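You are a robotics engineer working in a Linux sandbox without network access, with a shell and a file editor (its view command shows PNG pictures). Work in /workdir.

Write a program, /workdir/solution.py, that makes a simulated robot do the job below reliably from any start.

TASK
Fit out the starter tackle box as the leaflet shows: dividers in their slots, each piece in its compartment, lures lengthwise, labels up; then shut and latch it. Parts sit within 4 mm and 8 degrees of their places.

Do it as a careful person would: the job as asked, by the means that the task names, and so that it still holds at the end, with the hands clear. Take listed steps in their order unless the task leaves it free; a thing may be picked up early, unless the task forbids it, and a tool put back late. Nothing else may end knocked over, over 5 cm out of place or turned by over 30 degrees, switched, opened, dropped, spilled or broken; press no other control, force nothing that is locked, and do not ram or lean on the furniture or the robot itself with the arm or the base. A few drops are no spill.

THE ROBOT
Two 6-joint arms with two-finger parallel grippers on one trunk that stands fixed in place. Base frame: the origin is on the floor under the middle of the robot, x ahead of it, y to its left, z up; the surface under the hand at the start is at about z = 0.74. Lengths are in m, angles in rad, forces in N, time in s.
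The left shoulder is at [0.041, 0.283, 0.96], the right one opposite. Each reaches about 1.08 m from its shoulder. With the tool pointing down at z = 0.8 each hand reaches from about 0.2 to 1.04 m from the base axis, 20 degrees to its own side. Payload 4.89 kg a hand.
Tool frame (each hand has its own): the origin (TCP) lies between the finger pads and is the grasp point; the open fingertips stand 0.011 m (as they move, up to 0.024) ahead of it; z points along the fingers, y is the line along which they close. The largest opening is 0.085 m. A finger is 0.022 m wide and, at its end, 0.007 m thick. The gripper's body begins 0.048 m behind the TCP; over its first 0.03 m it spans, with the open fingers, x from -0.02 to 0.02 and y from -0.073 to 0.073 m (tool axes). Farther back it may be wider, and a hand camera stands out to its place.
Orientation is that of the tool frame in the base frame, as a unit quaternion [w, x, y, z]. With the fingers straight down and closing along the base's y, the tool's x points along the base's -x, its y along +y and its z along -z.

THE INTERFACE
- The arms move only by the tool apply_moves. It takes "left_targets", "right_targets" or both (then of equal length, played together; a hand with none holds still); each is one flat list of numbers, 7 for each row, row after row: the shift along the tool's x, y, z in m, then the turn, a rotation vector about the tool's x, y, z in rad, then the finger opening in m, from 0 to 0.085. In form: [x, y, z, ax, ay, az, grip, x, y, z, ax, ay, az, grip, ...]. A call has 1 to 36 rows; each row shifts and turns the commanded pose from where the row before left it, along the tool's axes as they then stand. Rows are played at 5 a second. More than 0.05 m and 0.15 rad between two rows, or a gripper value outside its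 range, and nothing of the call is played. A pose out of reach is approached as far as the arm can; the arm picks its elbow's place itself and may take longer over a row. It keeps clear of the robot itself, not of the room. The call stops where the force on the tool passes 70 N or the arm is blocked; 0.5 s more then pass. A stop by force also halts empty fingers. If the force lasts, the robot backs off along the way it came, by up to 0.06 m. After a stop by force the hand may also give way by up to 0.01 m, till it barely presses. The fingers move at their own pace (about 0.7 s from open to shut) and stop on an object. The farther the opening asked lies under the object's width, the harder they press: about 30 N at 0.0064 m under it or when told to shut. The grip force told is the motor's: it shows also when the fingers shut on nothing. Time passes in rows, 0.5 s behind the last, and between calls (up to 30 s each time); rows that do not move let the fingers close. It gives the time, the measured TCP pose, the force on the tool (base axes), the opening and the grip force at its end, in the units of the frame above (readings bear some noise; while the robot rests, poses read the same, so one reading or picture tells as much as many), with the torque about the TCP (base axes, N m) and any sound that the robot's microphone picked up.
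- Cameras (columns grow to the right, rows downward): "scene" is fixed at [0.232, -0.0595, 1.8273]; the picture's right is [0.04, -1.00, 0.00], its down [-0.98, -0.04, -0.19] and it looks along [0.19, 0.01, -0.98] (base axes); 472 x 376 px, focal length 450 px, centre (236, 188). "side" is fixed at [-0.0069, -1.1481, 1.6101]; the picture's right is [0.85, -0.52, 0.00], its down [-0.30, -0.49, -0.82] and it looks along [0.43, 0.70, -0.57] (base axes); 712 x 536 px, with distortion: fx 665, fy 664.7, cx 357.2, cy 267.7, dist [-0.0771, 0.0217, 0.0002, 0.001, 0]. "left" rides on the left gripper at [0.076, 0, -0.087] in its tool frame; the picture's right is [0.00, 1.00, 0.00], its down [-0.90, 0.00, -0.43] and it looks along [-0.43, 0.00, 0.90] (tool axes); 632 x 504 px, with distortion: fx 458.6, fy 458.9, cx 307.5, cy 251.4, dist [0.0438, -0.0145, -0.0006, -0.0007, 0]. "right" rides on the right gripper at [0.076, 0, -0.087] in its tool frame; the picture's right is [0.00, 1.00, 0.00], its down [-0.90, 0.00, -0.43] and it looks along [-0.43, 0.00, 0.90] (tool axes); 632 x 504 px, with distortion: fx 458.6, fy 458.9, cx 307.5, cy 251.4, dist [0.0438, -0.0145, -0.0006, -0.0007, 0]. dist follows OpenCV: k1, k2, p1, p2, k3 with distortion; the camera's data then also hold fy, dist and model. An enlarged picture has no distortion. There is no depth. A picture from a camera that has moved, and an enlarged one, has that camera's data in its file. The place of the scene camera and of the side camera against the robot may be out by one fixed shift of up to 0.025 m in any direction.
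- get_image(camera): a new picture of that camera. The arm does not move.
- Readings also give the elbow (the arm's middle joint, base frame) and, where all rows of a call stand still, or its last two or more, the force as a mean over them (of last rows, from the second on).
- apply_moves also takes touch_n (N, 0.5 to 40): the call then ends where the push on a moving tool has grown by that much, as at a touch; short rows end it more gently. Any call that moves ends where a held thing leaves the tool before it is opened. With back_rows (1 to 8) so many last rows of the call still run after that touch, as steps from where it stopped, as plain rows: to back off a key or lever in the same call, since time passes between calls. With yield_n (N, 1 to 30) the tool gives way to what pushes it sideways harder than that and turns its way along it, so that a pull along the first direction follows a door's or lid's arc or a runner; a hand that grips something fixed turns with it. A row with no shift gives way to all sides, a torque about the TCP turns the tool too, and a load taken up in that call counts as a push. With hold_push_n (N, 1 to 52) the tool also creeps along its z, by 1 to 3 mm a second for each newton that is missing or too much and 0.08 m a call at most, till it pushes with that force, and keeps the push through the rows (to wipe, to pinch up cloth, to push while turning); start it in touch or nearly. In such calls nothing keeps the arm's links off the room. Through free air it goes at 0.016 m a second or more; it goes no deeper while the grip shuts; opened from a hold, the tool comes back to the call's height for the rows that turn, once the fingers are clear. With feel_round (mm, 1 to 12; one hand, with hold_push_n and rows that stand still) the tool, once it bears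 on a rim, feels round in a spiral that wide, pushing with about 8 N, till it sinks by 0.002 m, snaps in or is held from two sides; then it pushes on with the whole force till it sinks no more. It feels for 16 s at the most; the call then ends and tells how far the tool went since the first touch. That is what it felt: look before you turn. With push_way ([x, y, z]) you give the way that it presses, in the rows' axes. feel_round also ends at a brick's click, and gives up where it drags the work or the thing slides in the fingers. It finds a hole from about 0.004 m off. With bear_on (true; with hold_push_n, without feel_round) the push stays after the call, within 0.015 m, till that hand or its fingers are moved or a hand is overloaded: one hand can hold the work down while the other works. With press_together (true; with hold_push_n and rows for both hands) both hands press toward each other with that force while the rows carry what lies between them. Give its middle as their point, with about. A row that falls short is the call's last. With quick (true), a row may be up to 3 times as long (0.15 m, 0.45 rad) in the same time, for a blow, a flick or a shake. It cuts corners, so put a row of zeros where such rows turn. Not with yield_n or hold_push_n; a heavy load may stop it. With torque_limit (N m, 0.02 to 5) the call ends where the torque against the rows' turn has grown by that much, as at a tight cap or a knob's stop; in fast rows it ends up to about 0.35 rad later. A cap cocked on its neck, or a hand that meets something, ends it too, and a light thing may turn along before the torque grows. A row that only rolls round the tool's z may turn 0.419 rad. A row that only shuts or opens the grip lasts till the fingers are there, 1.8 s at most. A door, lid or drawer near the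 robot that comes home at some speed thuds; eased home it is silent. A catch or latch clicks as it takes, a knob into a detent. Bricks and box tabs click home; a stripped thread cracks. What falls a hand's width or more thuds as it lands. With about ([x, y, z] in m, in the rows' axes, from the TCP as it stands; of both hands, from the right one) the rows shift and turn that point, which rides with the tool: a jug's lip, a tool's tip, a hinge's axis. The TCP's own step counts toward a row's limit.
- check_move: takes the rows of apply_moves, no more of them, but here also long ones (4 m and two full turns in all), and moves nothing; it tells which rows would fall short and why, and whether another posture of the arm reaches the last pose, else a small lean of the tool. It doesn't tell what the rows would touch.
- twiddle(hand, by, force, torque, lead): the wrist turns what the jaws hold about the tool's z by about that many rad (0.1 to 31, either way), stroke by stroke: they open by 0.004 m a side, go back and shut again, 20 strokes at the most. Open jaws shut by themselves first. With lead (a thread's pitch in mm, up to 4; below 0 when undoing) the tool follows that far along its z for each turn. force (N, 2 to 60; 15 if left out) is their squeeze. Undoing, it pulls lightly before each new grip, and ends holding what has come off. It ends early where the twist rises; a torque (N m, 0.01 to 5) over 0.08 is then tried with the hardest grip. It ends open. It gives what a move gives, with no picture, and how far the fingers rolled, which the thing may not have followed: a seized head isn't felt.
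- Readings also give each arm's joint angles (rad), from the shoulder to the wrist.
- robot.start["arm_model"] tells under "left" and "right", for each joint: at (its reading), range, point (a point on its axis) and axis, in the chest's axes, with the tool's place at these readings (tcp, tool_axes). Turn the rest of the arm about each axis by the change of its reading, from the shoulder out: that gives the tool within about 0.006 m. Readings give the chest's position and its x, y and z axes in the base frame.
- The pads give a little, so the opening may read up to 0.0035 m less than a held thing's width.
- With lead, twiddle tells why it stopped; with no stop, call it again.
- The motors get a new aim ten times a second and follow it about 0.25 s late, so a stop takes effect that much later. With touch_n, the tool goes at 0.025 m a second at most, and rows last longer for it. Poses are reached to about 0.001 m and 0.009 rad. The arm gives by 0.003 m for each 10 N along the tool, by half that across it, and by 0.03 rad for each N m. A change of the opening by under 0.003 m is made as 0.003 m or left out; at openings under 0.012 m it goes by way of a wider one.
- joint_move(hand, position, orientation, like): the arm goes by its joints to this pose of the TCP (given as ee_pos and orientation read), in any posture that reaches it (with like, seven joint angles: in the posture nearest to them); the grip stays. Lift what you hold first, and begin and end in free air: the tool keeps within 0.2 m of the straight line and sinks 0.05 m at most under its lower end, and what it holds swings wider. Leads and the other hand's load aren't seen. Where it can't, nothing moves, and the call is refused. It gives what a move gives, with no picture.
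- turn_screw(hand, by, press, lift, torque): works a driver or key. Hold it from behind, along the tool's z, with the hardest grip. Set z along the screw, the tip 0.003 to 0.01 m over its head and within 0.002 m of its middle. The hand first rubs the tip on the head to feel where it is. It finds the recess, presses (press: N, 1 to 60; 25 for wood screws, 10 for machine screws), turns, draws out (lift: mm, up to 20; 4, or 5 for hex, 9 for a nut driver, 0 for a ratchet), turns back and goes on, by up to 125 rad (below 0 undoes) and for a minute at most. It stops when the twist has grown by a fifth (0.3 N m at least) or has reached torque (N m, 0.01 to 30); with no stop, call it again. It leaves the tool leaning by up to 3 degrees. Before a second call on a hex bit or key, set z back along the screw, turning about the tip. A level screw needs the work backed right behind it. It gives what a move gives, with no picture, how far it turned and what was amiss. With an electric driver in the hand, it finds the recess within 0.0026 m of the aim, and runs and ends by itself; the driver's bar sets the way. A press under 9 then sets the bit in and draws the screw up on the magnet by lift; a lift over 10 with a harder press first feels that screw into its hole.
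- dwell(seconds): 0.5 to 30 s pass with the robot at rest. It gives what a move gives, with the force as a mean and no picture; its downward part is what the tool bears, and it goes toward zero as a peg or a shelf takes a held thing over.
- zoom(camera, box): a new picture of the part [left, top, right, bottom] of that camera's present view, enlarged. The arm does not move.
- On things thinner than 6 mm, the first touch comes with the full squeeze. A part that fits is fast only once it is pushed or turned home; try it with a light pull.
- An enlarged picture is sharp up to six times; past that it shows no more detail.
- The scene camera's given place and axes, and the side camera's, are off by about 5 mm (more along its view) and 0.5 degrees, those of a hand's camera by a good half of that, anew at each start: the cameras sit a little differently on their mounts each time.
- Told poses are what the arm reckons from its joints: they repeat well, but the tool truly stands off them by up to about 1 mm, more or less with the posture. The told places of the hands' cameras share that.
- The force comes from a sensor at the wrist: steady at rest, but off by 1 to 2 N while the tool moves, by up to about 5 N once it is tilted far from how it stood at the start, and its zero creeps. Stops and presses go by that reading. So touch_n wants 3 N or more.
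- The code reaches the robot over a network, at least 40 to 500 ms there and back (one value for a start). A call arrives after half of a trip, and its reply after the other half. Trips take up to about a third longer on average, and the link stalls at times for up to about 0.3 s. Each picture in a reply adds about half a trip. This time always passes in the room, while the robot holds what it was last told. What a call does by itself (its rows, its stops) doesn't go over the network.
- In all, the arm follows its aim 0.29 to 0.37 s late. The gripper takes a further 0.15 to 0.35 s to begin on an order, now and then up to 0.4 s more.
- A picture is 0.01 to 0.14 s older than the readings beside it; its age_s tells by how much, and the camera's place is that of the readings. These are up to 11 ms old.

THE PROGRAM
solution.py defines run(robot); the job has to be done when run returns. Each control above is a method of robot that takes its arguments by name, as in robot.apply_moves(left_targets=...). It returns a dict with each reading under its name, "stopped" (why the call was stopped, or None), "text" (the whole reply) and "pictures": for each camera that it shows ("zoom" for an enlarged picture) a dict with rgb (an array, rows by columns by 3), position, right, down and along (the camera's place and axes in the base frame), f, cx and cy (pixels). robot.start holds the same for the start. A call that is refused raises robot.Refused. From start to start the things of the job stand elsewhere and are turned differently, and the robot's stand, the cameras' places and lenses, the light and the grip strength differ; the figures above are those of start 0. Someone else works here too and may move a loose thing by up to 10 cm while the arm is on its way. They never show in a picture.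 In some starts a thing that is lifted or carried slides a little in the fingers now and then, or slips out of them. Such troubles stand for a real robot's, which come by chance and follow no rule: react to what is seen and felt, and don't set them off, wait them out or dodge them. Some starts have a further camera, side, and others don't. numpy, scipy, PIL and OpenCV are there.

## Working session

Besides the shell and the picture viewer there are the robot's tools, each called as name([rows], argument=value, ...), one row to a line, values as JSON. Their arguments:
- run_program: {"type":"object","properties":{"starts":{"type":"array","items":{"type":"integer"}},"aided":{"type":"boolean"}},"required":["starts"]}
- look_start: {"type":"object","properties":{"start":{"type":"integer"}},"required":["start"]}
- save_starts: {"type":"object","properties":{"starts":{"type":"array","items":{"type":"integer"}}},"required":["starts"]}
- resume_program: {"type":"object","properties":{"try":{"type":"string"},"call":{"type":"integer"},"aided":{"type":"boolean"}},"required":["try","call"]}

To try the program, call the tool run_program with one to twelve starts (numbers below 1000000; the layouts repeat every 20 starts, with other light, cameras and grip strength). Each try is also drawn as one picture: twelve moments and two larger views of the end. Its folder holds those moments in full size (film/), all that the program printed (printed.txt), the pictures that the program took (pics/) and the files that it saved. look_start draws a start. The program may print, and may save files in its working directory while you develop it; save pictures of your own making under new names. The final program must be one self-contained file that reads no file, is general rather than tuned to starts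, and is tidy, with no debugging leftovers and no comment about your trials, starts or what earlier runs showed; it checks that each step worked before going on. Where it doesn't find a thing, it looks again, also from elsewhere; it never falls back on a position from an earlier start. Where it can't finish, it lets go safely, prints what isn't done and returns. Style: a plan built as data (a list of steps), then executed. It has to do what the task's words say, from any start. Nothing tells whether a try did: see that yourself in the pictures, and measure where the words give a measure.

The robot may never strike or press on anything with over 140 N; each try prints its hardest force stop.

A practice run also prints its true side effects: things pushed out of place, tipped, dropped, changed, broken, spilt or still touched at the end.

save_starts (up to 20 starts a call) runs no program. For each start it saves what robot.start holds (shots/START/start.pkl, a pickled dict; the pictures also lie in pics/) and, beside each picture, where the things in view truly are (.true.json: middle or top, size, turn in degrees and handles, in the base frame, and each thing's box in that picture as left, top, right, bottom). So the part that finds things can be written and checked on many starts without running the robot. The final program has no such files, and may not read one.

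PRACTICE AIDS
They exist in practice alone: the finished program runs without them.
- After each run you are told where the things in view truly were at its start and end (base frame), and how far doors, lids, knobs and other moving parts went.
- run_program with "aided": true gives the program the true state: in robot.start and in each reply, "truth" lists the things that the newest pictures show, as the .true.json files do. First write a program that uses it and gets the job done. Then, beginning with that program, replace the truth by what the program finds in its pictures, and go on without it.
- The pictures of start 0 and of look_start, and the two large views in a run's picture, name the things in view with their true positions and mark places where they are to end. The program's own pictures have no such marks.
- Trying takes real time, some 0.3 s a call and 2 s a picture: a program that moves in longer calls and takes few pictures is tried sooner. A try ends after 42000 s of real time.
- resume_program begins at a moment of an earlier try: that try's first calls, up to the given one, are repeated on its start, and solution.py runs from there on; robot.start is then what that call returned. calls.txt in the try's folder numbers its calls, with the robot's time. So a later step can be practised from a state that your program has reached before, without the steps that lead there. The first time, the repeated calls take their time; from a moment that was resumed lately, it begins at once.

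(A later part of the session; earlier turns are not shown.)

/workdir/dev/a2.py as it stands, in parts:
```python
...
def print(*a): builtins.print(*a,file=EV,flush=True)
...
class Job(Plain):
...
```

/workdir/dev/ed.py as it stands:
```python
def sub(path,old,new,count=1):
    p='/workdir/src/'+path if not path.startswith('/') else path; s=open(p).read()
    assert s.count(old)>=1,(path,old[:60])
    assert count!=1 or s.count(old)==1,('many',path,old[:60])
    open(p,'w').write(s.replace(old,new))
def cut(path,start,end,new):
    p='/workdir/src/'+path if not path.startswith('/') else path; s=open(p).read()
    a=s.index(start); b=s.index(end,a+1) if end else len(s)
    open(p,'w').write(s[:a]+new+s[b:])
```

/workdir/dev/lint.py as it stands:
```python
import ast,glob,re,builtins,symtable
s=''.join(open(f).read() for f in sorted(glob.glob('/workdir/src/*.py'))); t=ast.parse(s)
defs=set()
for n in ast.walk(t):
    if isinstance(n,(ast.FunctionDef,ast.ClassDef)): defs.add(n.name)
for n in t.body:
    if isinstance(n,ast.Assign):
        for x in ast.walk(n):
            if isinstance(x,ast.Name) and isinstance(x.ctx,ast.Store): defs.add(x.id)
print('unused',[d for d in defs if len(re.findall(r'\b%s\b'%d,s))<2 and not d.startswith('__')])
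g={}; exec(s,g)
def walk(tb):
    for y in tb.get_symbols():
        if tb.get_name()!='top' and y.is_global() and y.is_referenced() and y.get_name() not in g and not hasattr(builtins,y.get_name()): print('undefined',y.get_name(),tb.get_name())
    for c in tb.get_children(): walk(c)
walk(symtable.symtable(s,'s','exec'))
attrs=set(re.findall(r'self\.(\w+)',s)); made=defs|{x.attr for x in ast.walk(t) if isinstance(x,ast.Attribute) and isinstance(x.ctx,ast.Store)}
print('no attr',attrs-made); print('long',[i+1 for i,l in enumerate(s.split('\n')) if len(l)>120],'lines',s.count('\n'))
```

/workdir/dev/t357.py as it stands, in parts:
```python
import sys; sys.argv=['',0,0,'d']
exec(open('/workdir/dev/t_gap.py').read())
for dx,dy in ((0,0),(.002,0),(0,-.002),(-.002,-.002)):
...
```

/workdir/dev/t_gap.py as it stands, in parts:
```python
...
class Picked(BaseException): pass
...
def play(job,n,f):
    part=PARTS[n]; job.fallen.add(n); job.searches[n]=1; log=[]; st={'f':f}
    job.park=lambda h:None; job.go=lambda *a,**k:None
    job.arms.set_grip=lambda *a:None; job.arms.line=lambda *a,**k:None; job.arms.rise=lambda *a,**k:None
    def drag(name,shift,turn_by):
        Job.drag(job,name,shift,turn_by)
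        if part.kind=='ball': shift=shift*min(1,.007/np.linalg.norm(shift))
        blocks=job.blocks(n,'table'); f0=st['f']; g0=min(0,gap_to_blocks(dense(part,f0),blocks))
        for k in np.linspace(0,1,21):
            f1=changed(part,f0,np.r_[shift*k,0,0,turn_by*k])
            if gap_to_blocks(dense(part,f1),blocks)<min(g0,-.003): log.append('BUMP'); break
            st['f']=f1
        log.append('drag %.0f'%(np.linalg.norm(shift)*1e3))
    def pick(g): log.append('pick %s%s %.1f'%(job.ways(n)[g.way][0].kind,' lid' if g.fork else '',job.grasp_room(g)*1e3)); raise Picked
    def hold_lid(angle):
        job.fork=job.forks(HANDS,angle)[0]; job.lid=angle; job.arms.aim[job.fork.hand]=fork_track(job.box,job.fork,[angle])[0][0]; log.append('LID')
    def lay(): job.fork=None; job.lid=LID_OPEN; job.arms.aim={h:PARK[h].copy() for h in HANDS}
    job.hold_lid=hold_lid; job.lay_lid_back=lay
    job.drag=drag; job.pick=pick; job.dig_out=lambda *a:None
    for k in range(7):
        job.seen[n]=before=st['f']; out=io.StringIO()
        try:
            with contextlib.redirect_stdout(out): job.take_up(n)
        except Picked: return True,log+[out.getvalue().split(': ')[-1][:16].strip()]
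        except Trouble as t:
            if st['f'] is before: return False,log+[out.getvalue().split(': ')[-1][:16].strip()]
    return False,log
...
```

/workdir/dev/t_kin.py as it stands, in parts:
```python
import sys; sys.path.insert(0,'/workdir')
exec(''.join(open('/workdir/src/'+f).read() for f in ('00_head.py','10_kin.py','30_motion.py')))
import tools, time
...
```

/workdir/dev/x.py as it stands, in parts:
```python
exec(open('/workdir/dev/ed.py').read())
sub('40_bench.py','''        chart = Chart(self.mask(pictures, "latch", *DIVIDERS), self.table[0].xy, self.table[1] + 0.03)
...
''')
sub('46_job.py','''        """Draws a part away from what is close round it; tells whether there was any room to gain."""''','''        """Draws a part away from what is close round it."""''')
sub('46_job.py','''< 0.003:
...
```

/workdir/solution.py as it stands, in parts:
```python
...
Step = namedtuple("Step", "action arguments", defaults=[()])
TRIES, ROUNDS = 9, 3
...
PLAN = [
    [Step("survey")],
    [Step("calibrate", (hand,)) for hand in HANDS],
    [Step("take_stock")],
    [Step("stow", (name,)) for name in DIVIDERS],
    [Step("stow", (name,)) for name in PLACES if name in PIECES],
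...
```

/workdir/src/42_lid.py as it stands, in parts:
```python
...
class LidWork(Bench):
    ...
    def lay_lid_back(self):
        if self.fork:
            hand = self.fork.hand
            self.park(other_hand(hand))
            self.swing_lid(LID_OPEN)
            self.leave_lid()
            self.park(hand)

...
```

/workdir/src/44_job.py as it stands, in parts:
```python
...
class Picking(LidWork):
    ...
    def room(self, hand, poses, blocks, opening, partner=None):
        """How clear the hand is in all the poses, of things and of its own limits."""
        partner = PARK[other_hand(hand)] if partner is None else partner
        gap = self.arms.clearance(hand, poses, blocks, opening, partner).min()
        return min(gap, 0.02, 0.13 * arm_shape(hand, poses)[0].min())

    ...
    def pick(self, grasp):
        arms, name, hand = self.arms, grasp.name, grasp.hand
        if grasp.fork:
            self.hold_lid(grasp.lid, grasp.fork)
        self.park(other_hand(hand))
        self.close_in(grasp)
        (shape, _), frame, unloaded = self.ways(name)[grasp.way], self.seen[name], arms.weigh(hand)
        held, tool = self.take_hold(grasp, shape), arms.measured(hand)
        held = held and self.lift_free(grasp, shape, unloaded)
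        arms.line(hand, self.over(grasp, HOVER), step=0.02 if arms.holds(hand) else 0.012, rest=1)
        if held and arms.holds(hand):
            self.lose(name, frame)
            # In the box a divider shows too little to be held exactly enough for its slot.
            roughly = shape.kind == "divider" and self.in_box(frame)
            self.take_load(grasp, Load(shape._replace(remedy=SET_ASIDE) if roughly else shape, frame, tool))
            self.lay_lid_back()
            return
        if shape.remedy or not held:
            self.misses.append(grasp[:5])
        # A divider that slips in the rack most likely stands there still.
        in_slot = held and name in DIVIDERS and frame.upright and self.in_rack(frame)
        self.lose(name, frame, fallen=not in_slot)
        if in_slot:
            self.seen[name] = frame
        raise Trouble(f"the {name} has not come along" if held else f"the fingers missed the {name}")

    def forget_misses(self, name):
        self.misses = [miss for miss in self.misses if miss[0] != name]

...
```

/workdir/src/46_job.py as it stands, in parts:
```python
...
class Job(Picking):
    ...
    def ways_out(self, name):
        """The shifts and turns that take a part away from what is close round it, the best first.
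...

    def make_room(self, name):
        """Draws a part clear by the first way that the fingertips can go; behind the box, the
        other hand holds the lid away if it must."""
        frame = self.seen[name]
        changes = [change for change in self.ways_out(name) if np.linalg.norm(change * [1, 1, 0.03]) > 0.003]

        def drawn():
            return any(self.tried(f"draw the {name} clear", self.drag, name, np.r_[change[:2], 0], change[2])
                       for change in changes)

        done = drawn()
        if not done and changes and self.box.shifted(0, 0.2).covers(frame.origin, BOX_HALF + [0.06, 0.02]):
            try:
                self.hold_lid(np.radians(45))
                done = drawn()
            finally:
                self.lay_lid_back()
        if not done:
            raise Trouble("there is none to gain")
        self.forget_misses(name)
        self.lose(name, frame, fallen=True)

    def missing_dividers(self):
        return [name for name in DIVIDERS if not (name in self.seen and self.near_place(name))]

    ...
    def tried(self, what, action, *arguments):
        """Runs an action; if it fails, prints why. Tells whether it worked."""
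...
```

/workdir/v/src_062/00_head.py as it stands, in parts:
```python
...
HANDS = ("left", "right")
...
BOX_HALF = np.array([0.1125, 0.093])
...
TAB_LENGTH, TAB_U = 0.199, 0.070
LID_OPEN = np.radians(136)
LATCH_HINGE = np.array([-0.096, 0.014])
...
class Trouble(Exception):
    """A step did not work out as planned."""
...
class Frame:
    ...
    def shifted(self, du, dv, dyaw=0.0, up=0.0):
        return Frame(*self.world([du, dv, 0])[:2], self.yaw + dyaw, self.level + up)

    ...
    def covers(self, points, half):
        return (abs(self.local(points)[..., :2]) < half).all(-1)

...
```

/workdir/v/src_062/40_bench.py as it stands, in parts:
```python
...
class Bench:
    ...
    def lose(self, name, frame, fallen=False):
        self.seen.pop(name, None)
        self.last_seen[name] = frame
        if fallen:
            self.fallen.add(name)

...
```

```bash
cd /workdir && cat > /tmp/e.py <<'E'
exec(open('/workdir/dev/ed.py').read())
cut('46_job.py','    def make_room(self, name):','    def missing_dividers','''    def draw_clear(self, name, changes, fork):
        """Draws a part by the first of the changes that the fingertips can make; tells whether there was one."""
        self.lay_lid_back()
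        if fork:
            self.hold_lid(LID_AWAY, fork)
        return any(self.tried(f"draw the {name} clear", self.drag, name, np.r_[change[:2], 0], change[2])
                   for change in changes)

    def make_room(self, name):
        """Draws a part to where the fingers have room. Behind the box, one hand holds the lid away if it must."""
        frame, forks = self.seen[name], [None]
        changes = [change for change in self.ways_out(name) if np.linalg.norm(change * [1, 1, 0.03]) > 0.003]
        if self.box.shifted(0, 0.2).covers(frame.origin, BOX_HALF + [0.06, 0.015]):
            holders = HANDS if frame.xy[1] < self.box.xy[1] else HANDS[::-1]
            forks += [fork for hand in holders for fork in self.forks([hand], LID_AWAY)[:1]]
        if not (changes and any(self.draw_clear(name, changes, fork) for fork in forks)):
            raise Trouble("there is none to gain")
        self.forget_misses(name)
        self.lose(name, frame, fallen=True)

''')
sub('00_head.py','LID_OPEN = np.radians(136)','LID_OPEN, LID_AWAY = np.radians([136, 45])')
sub('44_job.py','''        arms, name, hand = self.arms, grasp.name, grasp.hand
        if grasp.fork:''','''        arms, name, hand = self.arms, grasp.name, grasp.hand
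        self.lay_lid_back()
        if grasp.fork:''')
sub('/workdir/dev/t_gap.py',"def hold_lid(angle):\n        job.fork=job.forks(HANDS,angle)[0];","def hold_lid(angle,fork):\n        job.fork=fork;")
sub('/workdir/dev/t_gap.py',"        job.seen[n]=before=st['f'];","        lay(); job.seen[n]=before=st['f'];")
E
python3 /tmp/e.py; python3 dev/lint.py; export OMP_NUM_THREADS=1 TIGHT=1; (timeout 400 python3 dev/t_gap.py 0 0 p 1102 1138 1147 1063 > /tmp/a.txt 2>&1 &); timeout 400 python3 dev/t_gap.py 0 0 p 1182 1186 1170 1004 1034 1185; sleep 5; cat /tmp/a.txt; grep "FAIL\|BUMP" /tmp/gd2.txt; wc -l /tmp/gd2.txt
```

```text
unused []
no attr set()
long [] lines 2761
1182 ok   10 purple crankbait [ 23. 114.] [('box', 3), ('popper', 20)] ['LID', 'drag 59', 'pick lure lid 1.0', ''] 43s
1186 ok   3 popper [ 12. 108.] [('box', 1), ('lid', 32)] ['LID', 'drag 51', 'pick lure lid 17.2', ''] 30s
1170 ok   14 split shot tin [-51. 107.] [('box', 1), ('lid', 12)] ['LID', 'drag 61', 'pick wheel lid 20.0', ''] 27s
1004 ok   8 popper [ 90. 116.] [('box', 0), ('lid', 33)] ['LID', 'drag 46', 'pick lure lid 19.5', ''] 35s
1034 ok   16 split shot tin [ 85. 108.] [('box', 0), ('lid', 13)] ['LID', 'drag 79', 'pick wheel lid 20.0', ''] 29s
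1185 ok   2 popper [ 75. 104.] [('box', 1), ('bead jar', 28)] ['LID', 'drag 53', 'pick lure lid 13.9', ''] 30s
1102 ok   10 green crankbait [-66. 109.] [('box', 1), ('lid', 34)] ['LID', 'drag 33', 'pick lure lid 4.2', ''] 28s
1138 ok   4 green crankbait [-79. 105.] [('box', 2), ('lid', 34)] ['LID', 'drag 51', 'pick lure lid 13.6', ''] 33s
1147 ok   19 hook tin [-12. 113.] [('box', 2), ('lid', 9)] ['LID', 'drag 75', 'pick wheel lid 20.0', ''] 25s
1063 FAIL 1 green crankbait [-129.   27.] [('box', 0), ('leader spool', 0)] ['drag 4', 'there is none to'] 69s
71 /tmp/gd2.txt
```

```bash
cd /workdir && cat > dev/r10.py <<'E'
def _force(self,n):
    f=self.seen[n]
    if not self.box.shifted(0,.2).covers(f.origin,BOX_HALF+[0,.015]): return
    self.ways_out=lambda n:[.03*self.box.axes[:,1]*[-1,-1,0]]
    self.make_room(n); del self.ways_out
_hl=Job.hold_lid; _lr=lid_rating
def lid_rating(*a): r=_lr(*a); print('  lid rating %.2f'%r); return r
Job.force=_force
PLAN[3:]=[[Step('stow',('popper',)),Step('force',('green crankbait',)),Step('stow',('green crankbait',))]]; ROUNDS=1; TRIES=4
E
cat src/*.py dev/a2.py dev/r10.py > solution.py
```

```text
(no output)
```

run_program(starts=[363,357], aided=true)

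```text
start 363: the program ran to its end; ended at 203 s after 96 calls; force stops 0; side effects: none; picture: runs/066_start363/film.png
truly, at the start (base frame, m): starter tackle box middle [0.584, -0.101, 0.76], turned -139.0 degrees; divider middle [0.697, 0.253, 0.762], turned -89.0 degrees; divider middle [0.698, 0.219, 0.762], turned -89.0 degrees; divider middle [0.699, 0.185, 0.762], turned -89.0 degrees; divider middle [0.699, 0.151, 0.762], turned -89.0 degrees; divider middle [0.7, 0.117, 0.762], turned -89.0 degrees; divider middle [0.701, 0.083, 0.762], turned -89.0 degrees; leader spool middle [0.795, 0.177, 0.749], turned 86.0 degrees; popper middle [0.566, -0.285, 0.749], turned 173.0 degrees; split shot tin middle [0.695, 0.314, 0.75], turned 168.0 degrees; bead jar middle [0.531, 0.283, 0.754], turned -19.0 degrees; bobber middle [0.799, -0.016, 0.756], turned -32.0 degrees; crankbait middle [0.701, -0.535, 0.748], turned -73.0 degrees; crankbait middle [0.498, -0.391, 0.748], turned 54.0 degrees; cannonball sinker middle [0.431, -0.37, 0.753], turned -168.0 degrees; hook tin middle [0.511, 0.143, 0.75], turned -140.0 degrees
truly, at the end (base frame, m): starter tackle box middle [0.579, -0.091, 0.76], turned -140.0 degrees; divider middle [0.697, 0.253, 0.762], turned -89.0 degrees; divider middle [0.698, 0.219, 0.762], turned -89.0 degrees; divider middle [0.699, 0.185, 0.762], turned -89.0 degrees; divider middle [0.699, 0.151, 0.762], turned -89.0 degrees; divider middle [0.7, 0.117, 0.762], turned -89.0 degrees; divider middle [0.701, 0.083, 0.762], turned -89.0 degrees; leader spool middle [0.795, 0.177, 0.749], turned 86.0 degrees; popper middle [0.618, -0.139, 0.753], turned -142.0 degrees; split shot tin middle [0.695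, 0.314, 0.75], turned 168.0 degrees; bead jar middle [0.531, 0.283, 0.754], turned -19.0 degrees; bobber middle [0.799, -0.016, 0.756], turned -32.0 degrees; crankbait middle [0.531, -0.132, 0.752], turned -141.0 degrees; crankbait middle [0.498, -0.391, 0.748], turned 54.0 degrees; cannonball sinker middle [0.431, -0.37, 0.753], turned -168.0 degrees; hook tin middle [0.511, 0.143, 0.75], turned -140.0 degrees

start 357: the program ran to its end; ended at 308 s after 120 calls; force stops 0; side effects: none; picture: runs/066_start357/film.png
truly, at the start (base frame, m): starter tackle box middle [0.539, 0.009, 0.76], turned 147.0 degrees; divider middle [0.578, 0.352, 0.762], turned -89.0 degrees; divider middle [0.578, 0.318, 0.762], turned -89.0 degrees; divider middle [0.579, 0.284, 0.762], turned -89.0 degrees; divider middle [0.579, 0.25, 0.762], turned -89.0 degrees; divider middle [0.579, 0.216, 0.762], turned -89.0 degrees; divider middle [0.58, 0.182, 0.762], turned -89.0 degrees; leader spool middle [0.438, 0.235, 0.749], turned 162.0 degrees; popper middle [0.709, -0.339, 0.749], turned 110.0 degrees; split shot tin middle [0.672, 0.316, 0.75], turned 0.0 degrees; bead jar middle [0.664, 0.449, 0.754], turned -25.0 degrees; bobber middle [0.439, -0.228, 0.756], turned 162.0 degrees; crankbait middle [0.508, -0.245, 0.748], turned -118.0 degrees; crankbait middle [0.369, -0.388, 0.748], turned 152.0 degrees; cannonball sinker middle [0.539, -0.352, 0.753], turned -143.0 degrees; hook tin middle [0.341, 0.108, 0.75], turned -31.0 degrees
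truly, at the end (base frame, m): starter tackle box middle [0.54, 0.011, 0.76], turned 147.0 degrees; divider middle [0.578, 0.352, 0.762], turned -89.0 degrees; divider middle [0.578, 0.318, 0.762], turned -89.0 degrees; divider middle [0.579, 0.284, 0.762], turned -89.0 degrees; divider middle [0.579, 0.25, 0.762], turned -89.0 degrees; divider middle [0.579, 0.216, 0.762], turned -89.0 degrees; divider middle [0.58, 0.182, 0.762], turned -89.0 degrees; leader spool middle [0.438, 0.235, 0.749], turned 162.0 degrees; popper middle [0.507, -0.039, 0.753], turned 146.0 degrees; split shot tin middle [0.672, 0.316, 0.75], turned 0.0 degrees; bead jar middle [0.664, 0.449, 0.754], turned -25.0 degrees; bobber middle [0.439, -0.228, 0.756], turned 162.0 degrees; crankbait middle [0.488, 0.045, 0.752], turned 147.0 degrees; crankbait middle [0.369, -0.388, 0.748], turned 152.0 degrees; cannonball sinker middle [0.539, -0.352, 0.753], turned -143.0 degrees; hook tin middle [0.341, 0.108, 0.75], turned -31.0 degrees
```

```bash
cd /workdir; for s in 363 357; do cat $(ls -d runs/*_start$s | tail -1)/events.txt | cut -c1-150; done
```

```text
0 > survey
11 > calibrate left
43 > calibrate right
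68 > take stock
  seen 15 rack [700. 174.] bar [ 697. -357.]
68 > stow popper
  68 pick right lure 0 lean 0.15 60 room 8.1
  103 BOX True 11.2 hold_lid
  lid rating 0.44
  117 lift popper True 0.9 N
  137 BOX False 0.0 check_box
  RESULT popper [1.  0.8] yaw -2 tilt 0 boxerr [0.4 0.3]
156 > force green crankbait
  RESULT green crankbait [127.6 418.5] yaw 67 tilt 0 boxerr [0.4 0.3]
156 > stow green crankbait
  156 pick right lure 0 lean 0  room 20.0
  175 lift green crankbait True 0.9 N
  RESULT green crankbait [-1.3  0.6] yaw -1 tilt 0 boxerr [0.9 1.3]
The box is fitted out, shut and latched.
0 > survey
13 > calibrate left
42 > calibrate right
66 > take stock
  seen 15 rack [581. 267.] bar None
66 > stow popper
  66 pick right lure 0 lean 0  room 20.0
  98 lift popper True 1.1 N
  105 BOX False 0.0 check_box
  RESULT popper [-0.9 -0.8] yaw -1 tilt 0 boxerr [-0.7 -1.1]
126 > force green crankbait
  126 drag green crankbait [ -0. -30.   0.] 0
draw the green crankbait clear: no fingertip can get onto the green crankbait
  lid rating 1.00
  147 drag green crankbait [  0.1 -30.    0. ] 0
  159 touch 0.4
  RESULT green crankbait [-176.4  231.3] yaw 95 tilt 0 boxerr [ 0.3 -0.8]
169 > stow green crankbait
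  195 all green crankbait [1.8 1.1 0. ] tilt 0 true 0 box [-112.4  200.9    8. ] lure
  195 pick right lure 0 lean 0 60 room 20.0
  lid rating 1.00
  257 lift green crankbait True 0.5 N
  RESULT green crankbait [-2.2 -0.2] yaw 0 tilt 0 boxerr [-1.3 -1.3]
The box is fitted out, shut and latched.
```

```bash
cd /workdir && cp -r src v/src_067 && diff -ru v/src_062 src | grep "^[+-]" | cut -c1-130; python3 dev/lint.py; cat src/*.py > solution.py; python3 -c "import solution; print(len(solution.PLAN))"; cat dev/judge.py
```

```text
--- v/src_062/00_head.py	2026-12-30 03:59:30.287507035 +0000
+++ src/00_head.py	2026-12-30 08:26:34.079480353 +0000
-LID_OPEN = np.radians(136)
+LID_OPEN, LID_AWAY = np.radians([136, 45])
--- v/src_062/42_lid.py	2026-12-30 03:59:30.287695124 +0000
+++ src/42_lid.py	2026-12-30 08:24:50.037577998 +0000
-        """Brings the lid to an angle, and sees that it has come along."""
+        """Brings the lid to an angle, and sees that it has come along; the box may slide meanwhile."""
-        if lid_rating(self.picture(self.fork.hand), self.box, angle) < 0.2:
+        picture = self.picture(self.fork.hand)
+        self.follow_box(picture, 0.012)
+        if lid_rating(picture, self.box, angle) < 0.2:
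+            self.swing_lid(LID_OPEN - 0.15)
+            self.leave_lid()
--- v/src_062/44_job.py	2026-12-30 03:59:30.287781934 +0000
+++ src/44_job.py	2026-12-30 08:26:34.079752592 +0000
-    grasps and checks that have failed on parts as they lie now."""
+    grasps and checks that have failed on parts as they lie now; `rolls` counts how often
+    a lure has been rolled onto its side."""
-        self.misses = []
+        self.misses, self.rolls = [], Counter()
+        self.lay_lid_back()
--- v/src_062/46_job.py	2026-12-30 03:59:30.287810321 +0000
+++ src/46_job.py	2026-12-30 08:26:34.078779649 +0000
-                    if (self.room(hand, np.array([above, tool, moved(tool, shift)]), blocks, opening) > 0.002
+                    track = np.r_[[above, tool], between([tool, moved(tool, shift)], 0.008)]
+                    if (self.room(hand, track, blocks, opening, self.arms.aim[other_hand(hand)]) > 0.002
-    def make_room(self, name):
-        """Draws a part away from what is close round it, and in the box along its channel
-        to where the fingers have room."""
+    def ways_out(self, name):
+        """The shifts and turns that take a part away from what is close round it, the best first.
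+        In the box they lead along its channel to where the fingers have room."""
-        turning = part.kind in ("lure", "divider")
+        turning, in_box = part.kind in ("lure", "divider"), self.in_box(frame)
-            return gap_to_blocks(inside(part, after(change), 0.93), blocks) > 0
+            return gap_to_blocks(inside(part, after(change), 0.93 if in_box else 0.8), blocks) > 0
+
+        def cost(change):
+            return np.linalg.norm(crowding(change))
-        steps = np.outer(np.arange(1, 16 * self.in_box(frame)), 0.003 * self.box.axes[:, 0])
+        if not in_box:
+            aims = [middle, *(0.08 * np.r_[way, 0] for way in unit(self.box.yaw + ALL_ROUND))]
+            rays = [takewhile(is_free, np.linspace(0, aim, 21)[1:]) for aim in aims]
+            return sorted((min([np.zeros(3), *ray], key=cost) for ray in rays), key=cost)
+        steps = np.outer(np.arange(1, 16), 0.003 * self.box.axes[:, 0])
-        if hemmed_in or np.linalg.norm(change * [1, 1, 0.03]) < 0.003:
+        return [] if hemmed_in else [change]
+
+    def draw_clear(self, name, changes, fork):
+        """Draws a part by the first of the changes that the fingertips can make; tells whether there was one."""
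+        self.lay_lid_back()
+        if fork:
+            self.hold_lid(LID_AWAY, fork)
+        return any(self.tried(f"draw the {name} clear", self.drag, name, np.r_[change[:2], 0], change[2])
+                   for change in changes)
+
+    def make_room(self, name):
+        """Draws a part to where the fingers have room. Behind the box, one hand holds the lid away if it must."""
+        frame, forks = self.seen[name], [None]
+        changes = [change for change in self.ways_out(name) if np.linalg.norm(change * [1, 1, 0.03]) > 0.003]
+        if self.box.shifted(0, 0.2).covers(frame.origin, BOX_HALF + [0.06, 0.015]):
+            holders = HANDS if frame.xy[1] < self.box.xy[1] else HANDS[::-1]
+            forks += [fork for hand in holders for fork in self.forks([hand], LID_AWAY)[:1]]
+        if not (changes and any(self.draw_clear(name, changes, fork) for fork in forks)):
-        self.drag(name, np.r_[change[:2], 0], change[2])
+    def holds_rolled_lure(self):
+        """A lure that does not lie on its side is narrower between the fingers."""
+        name, hand = self.grasp[:2]
+        return PARTS[name].kind == "lure" and self.arms.gap(hand) < PARTS[name].width - 0.004 and self.rolls[name] < 2
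+
+    def roll_flat(self):
+        """Sets the held lure down and rolls it onto its side: off its hooks, or off its back."""
+        name, hand = self.grasp[:2]
+        on_back = self.arms.gap(hand) < PARTS[name].height + 0.001
+        self.rolls[name] += 1
+        self.set_aside()
+        if name in self.seen:
+            off_hooks = np.sign(self.parts[name].axis) * self.seen[name].axes[:, 1]
+            self.drag(name, off_hooks * (-0.018 if on_back else 0.0085), 0.0)
+            self.lose(name, self.seen[name], fallen=on_back)
+
+        if self.grasp and self.holds_rolled_lure():
+            self.roll_flat()
+            raise Trouble(f"the {name} had to be rolled onto its side")
unused []
no attr set()
long [] lines 2761
9
# lines: start; then x y z yaw for box, 6 dividers, spool, popper, shot tin, jar, bobber, green, purple, sinker, hook tin (mm, deg)
import sys,numpy as np
g={}; exec(''.join(open('/workdir/src/'+f).read() for f in sorted(__import__('os').listdir('/workdir/src')) if f.endswith('.py')),g); P=g['PLACES']
N=['leader spool','popper','split shot tin','bead jar','bobber','green crankbait','purple crankbait','sinker','hook tin']; Z=[753,753,754,758,760,752,752,757,754]
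for l in sys.stdin:
    if not l.strip(): continue
    v=[float(x) for x in l.replace(';',' ').split()]; s=int(v[0]); A=np.array(v[1:]).reshape(16,4)
    D=np.array([P['divider %d'%i][:2] for i in range(1,7)])*1e3
    def loc(a,p): c,sn=np.cos(a),np.sin(a); return (p-A[0,:2])@np.array([[c,-sn],[sn,c]])
    def de(a): L=loc(a,A[1:7,:2]); return np.linalg.norm(D[:,None]-L[None],axis=2).min(1)
    a=min(np.radians(A[0,3]+np.linspace(-.5,.5,21)),key=lambda a:(de(a)**2).sum())
    E={n:np.linalg.norm(loc(a,A[7+i,:2])-np.array(P[n][:2])*1e3) for i,n in enumerate(N)}
    w=lambda x:abs((x+90)%180-90)
    print(s,'dividers max %.1f mm %d deg z %s |'%(de(a).max(),w(A[1:7,3]-A[0,3]).max(),set(A[1:7,2].astype(int).tolist())),'pieces',' '.join('%s %.1f'%(n[:6],e) for n,e in sorted(E.items(),key=lambda x:-x[1])[:3]),'| lures %d deg'%w(A[[8,12,13],3]-A[0,3]).max(),'dz %d'%abs(A[7:,2]-Z).max())
```

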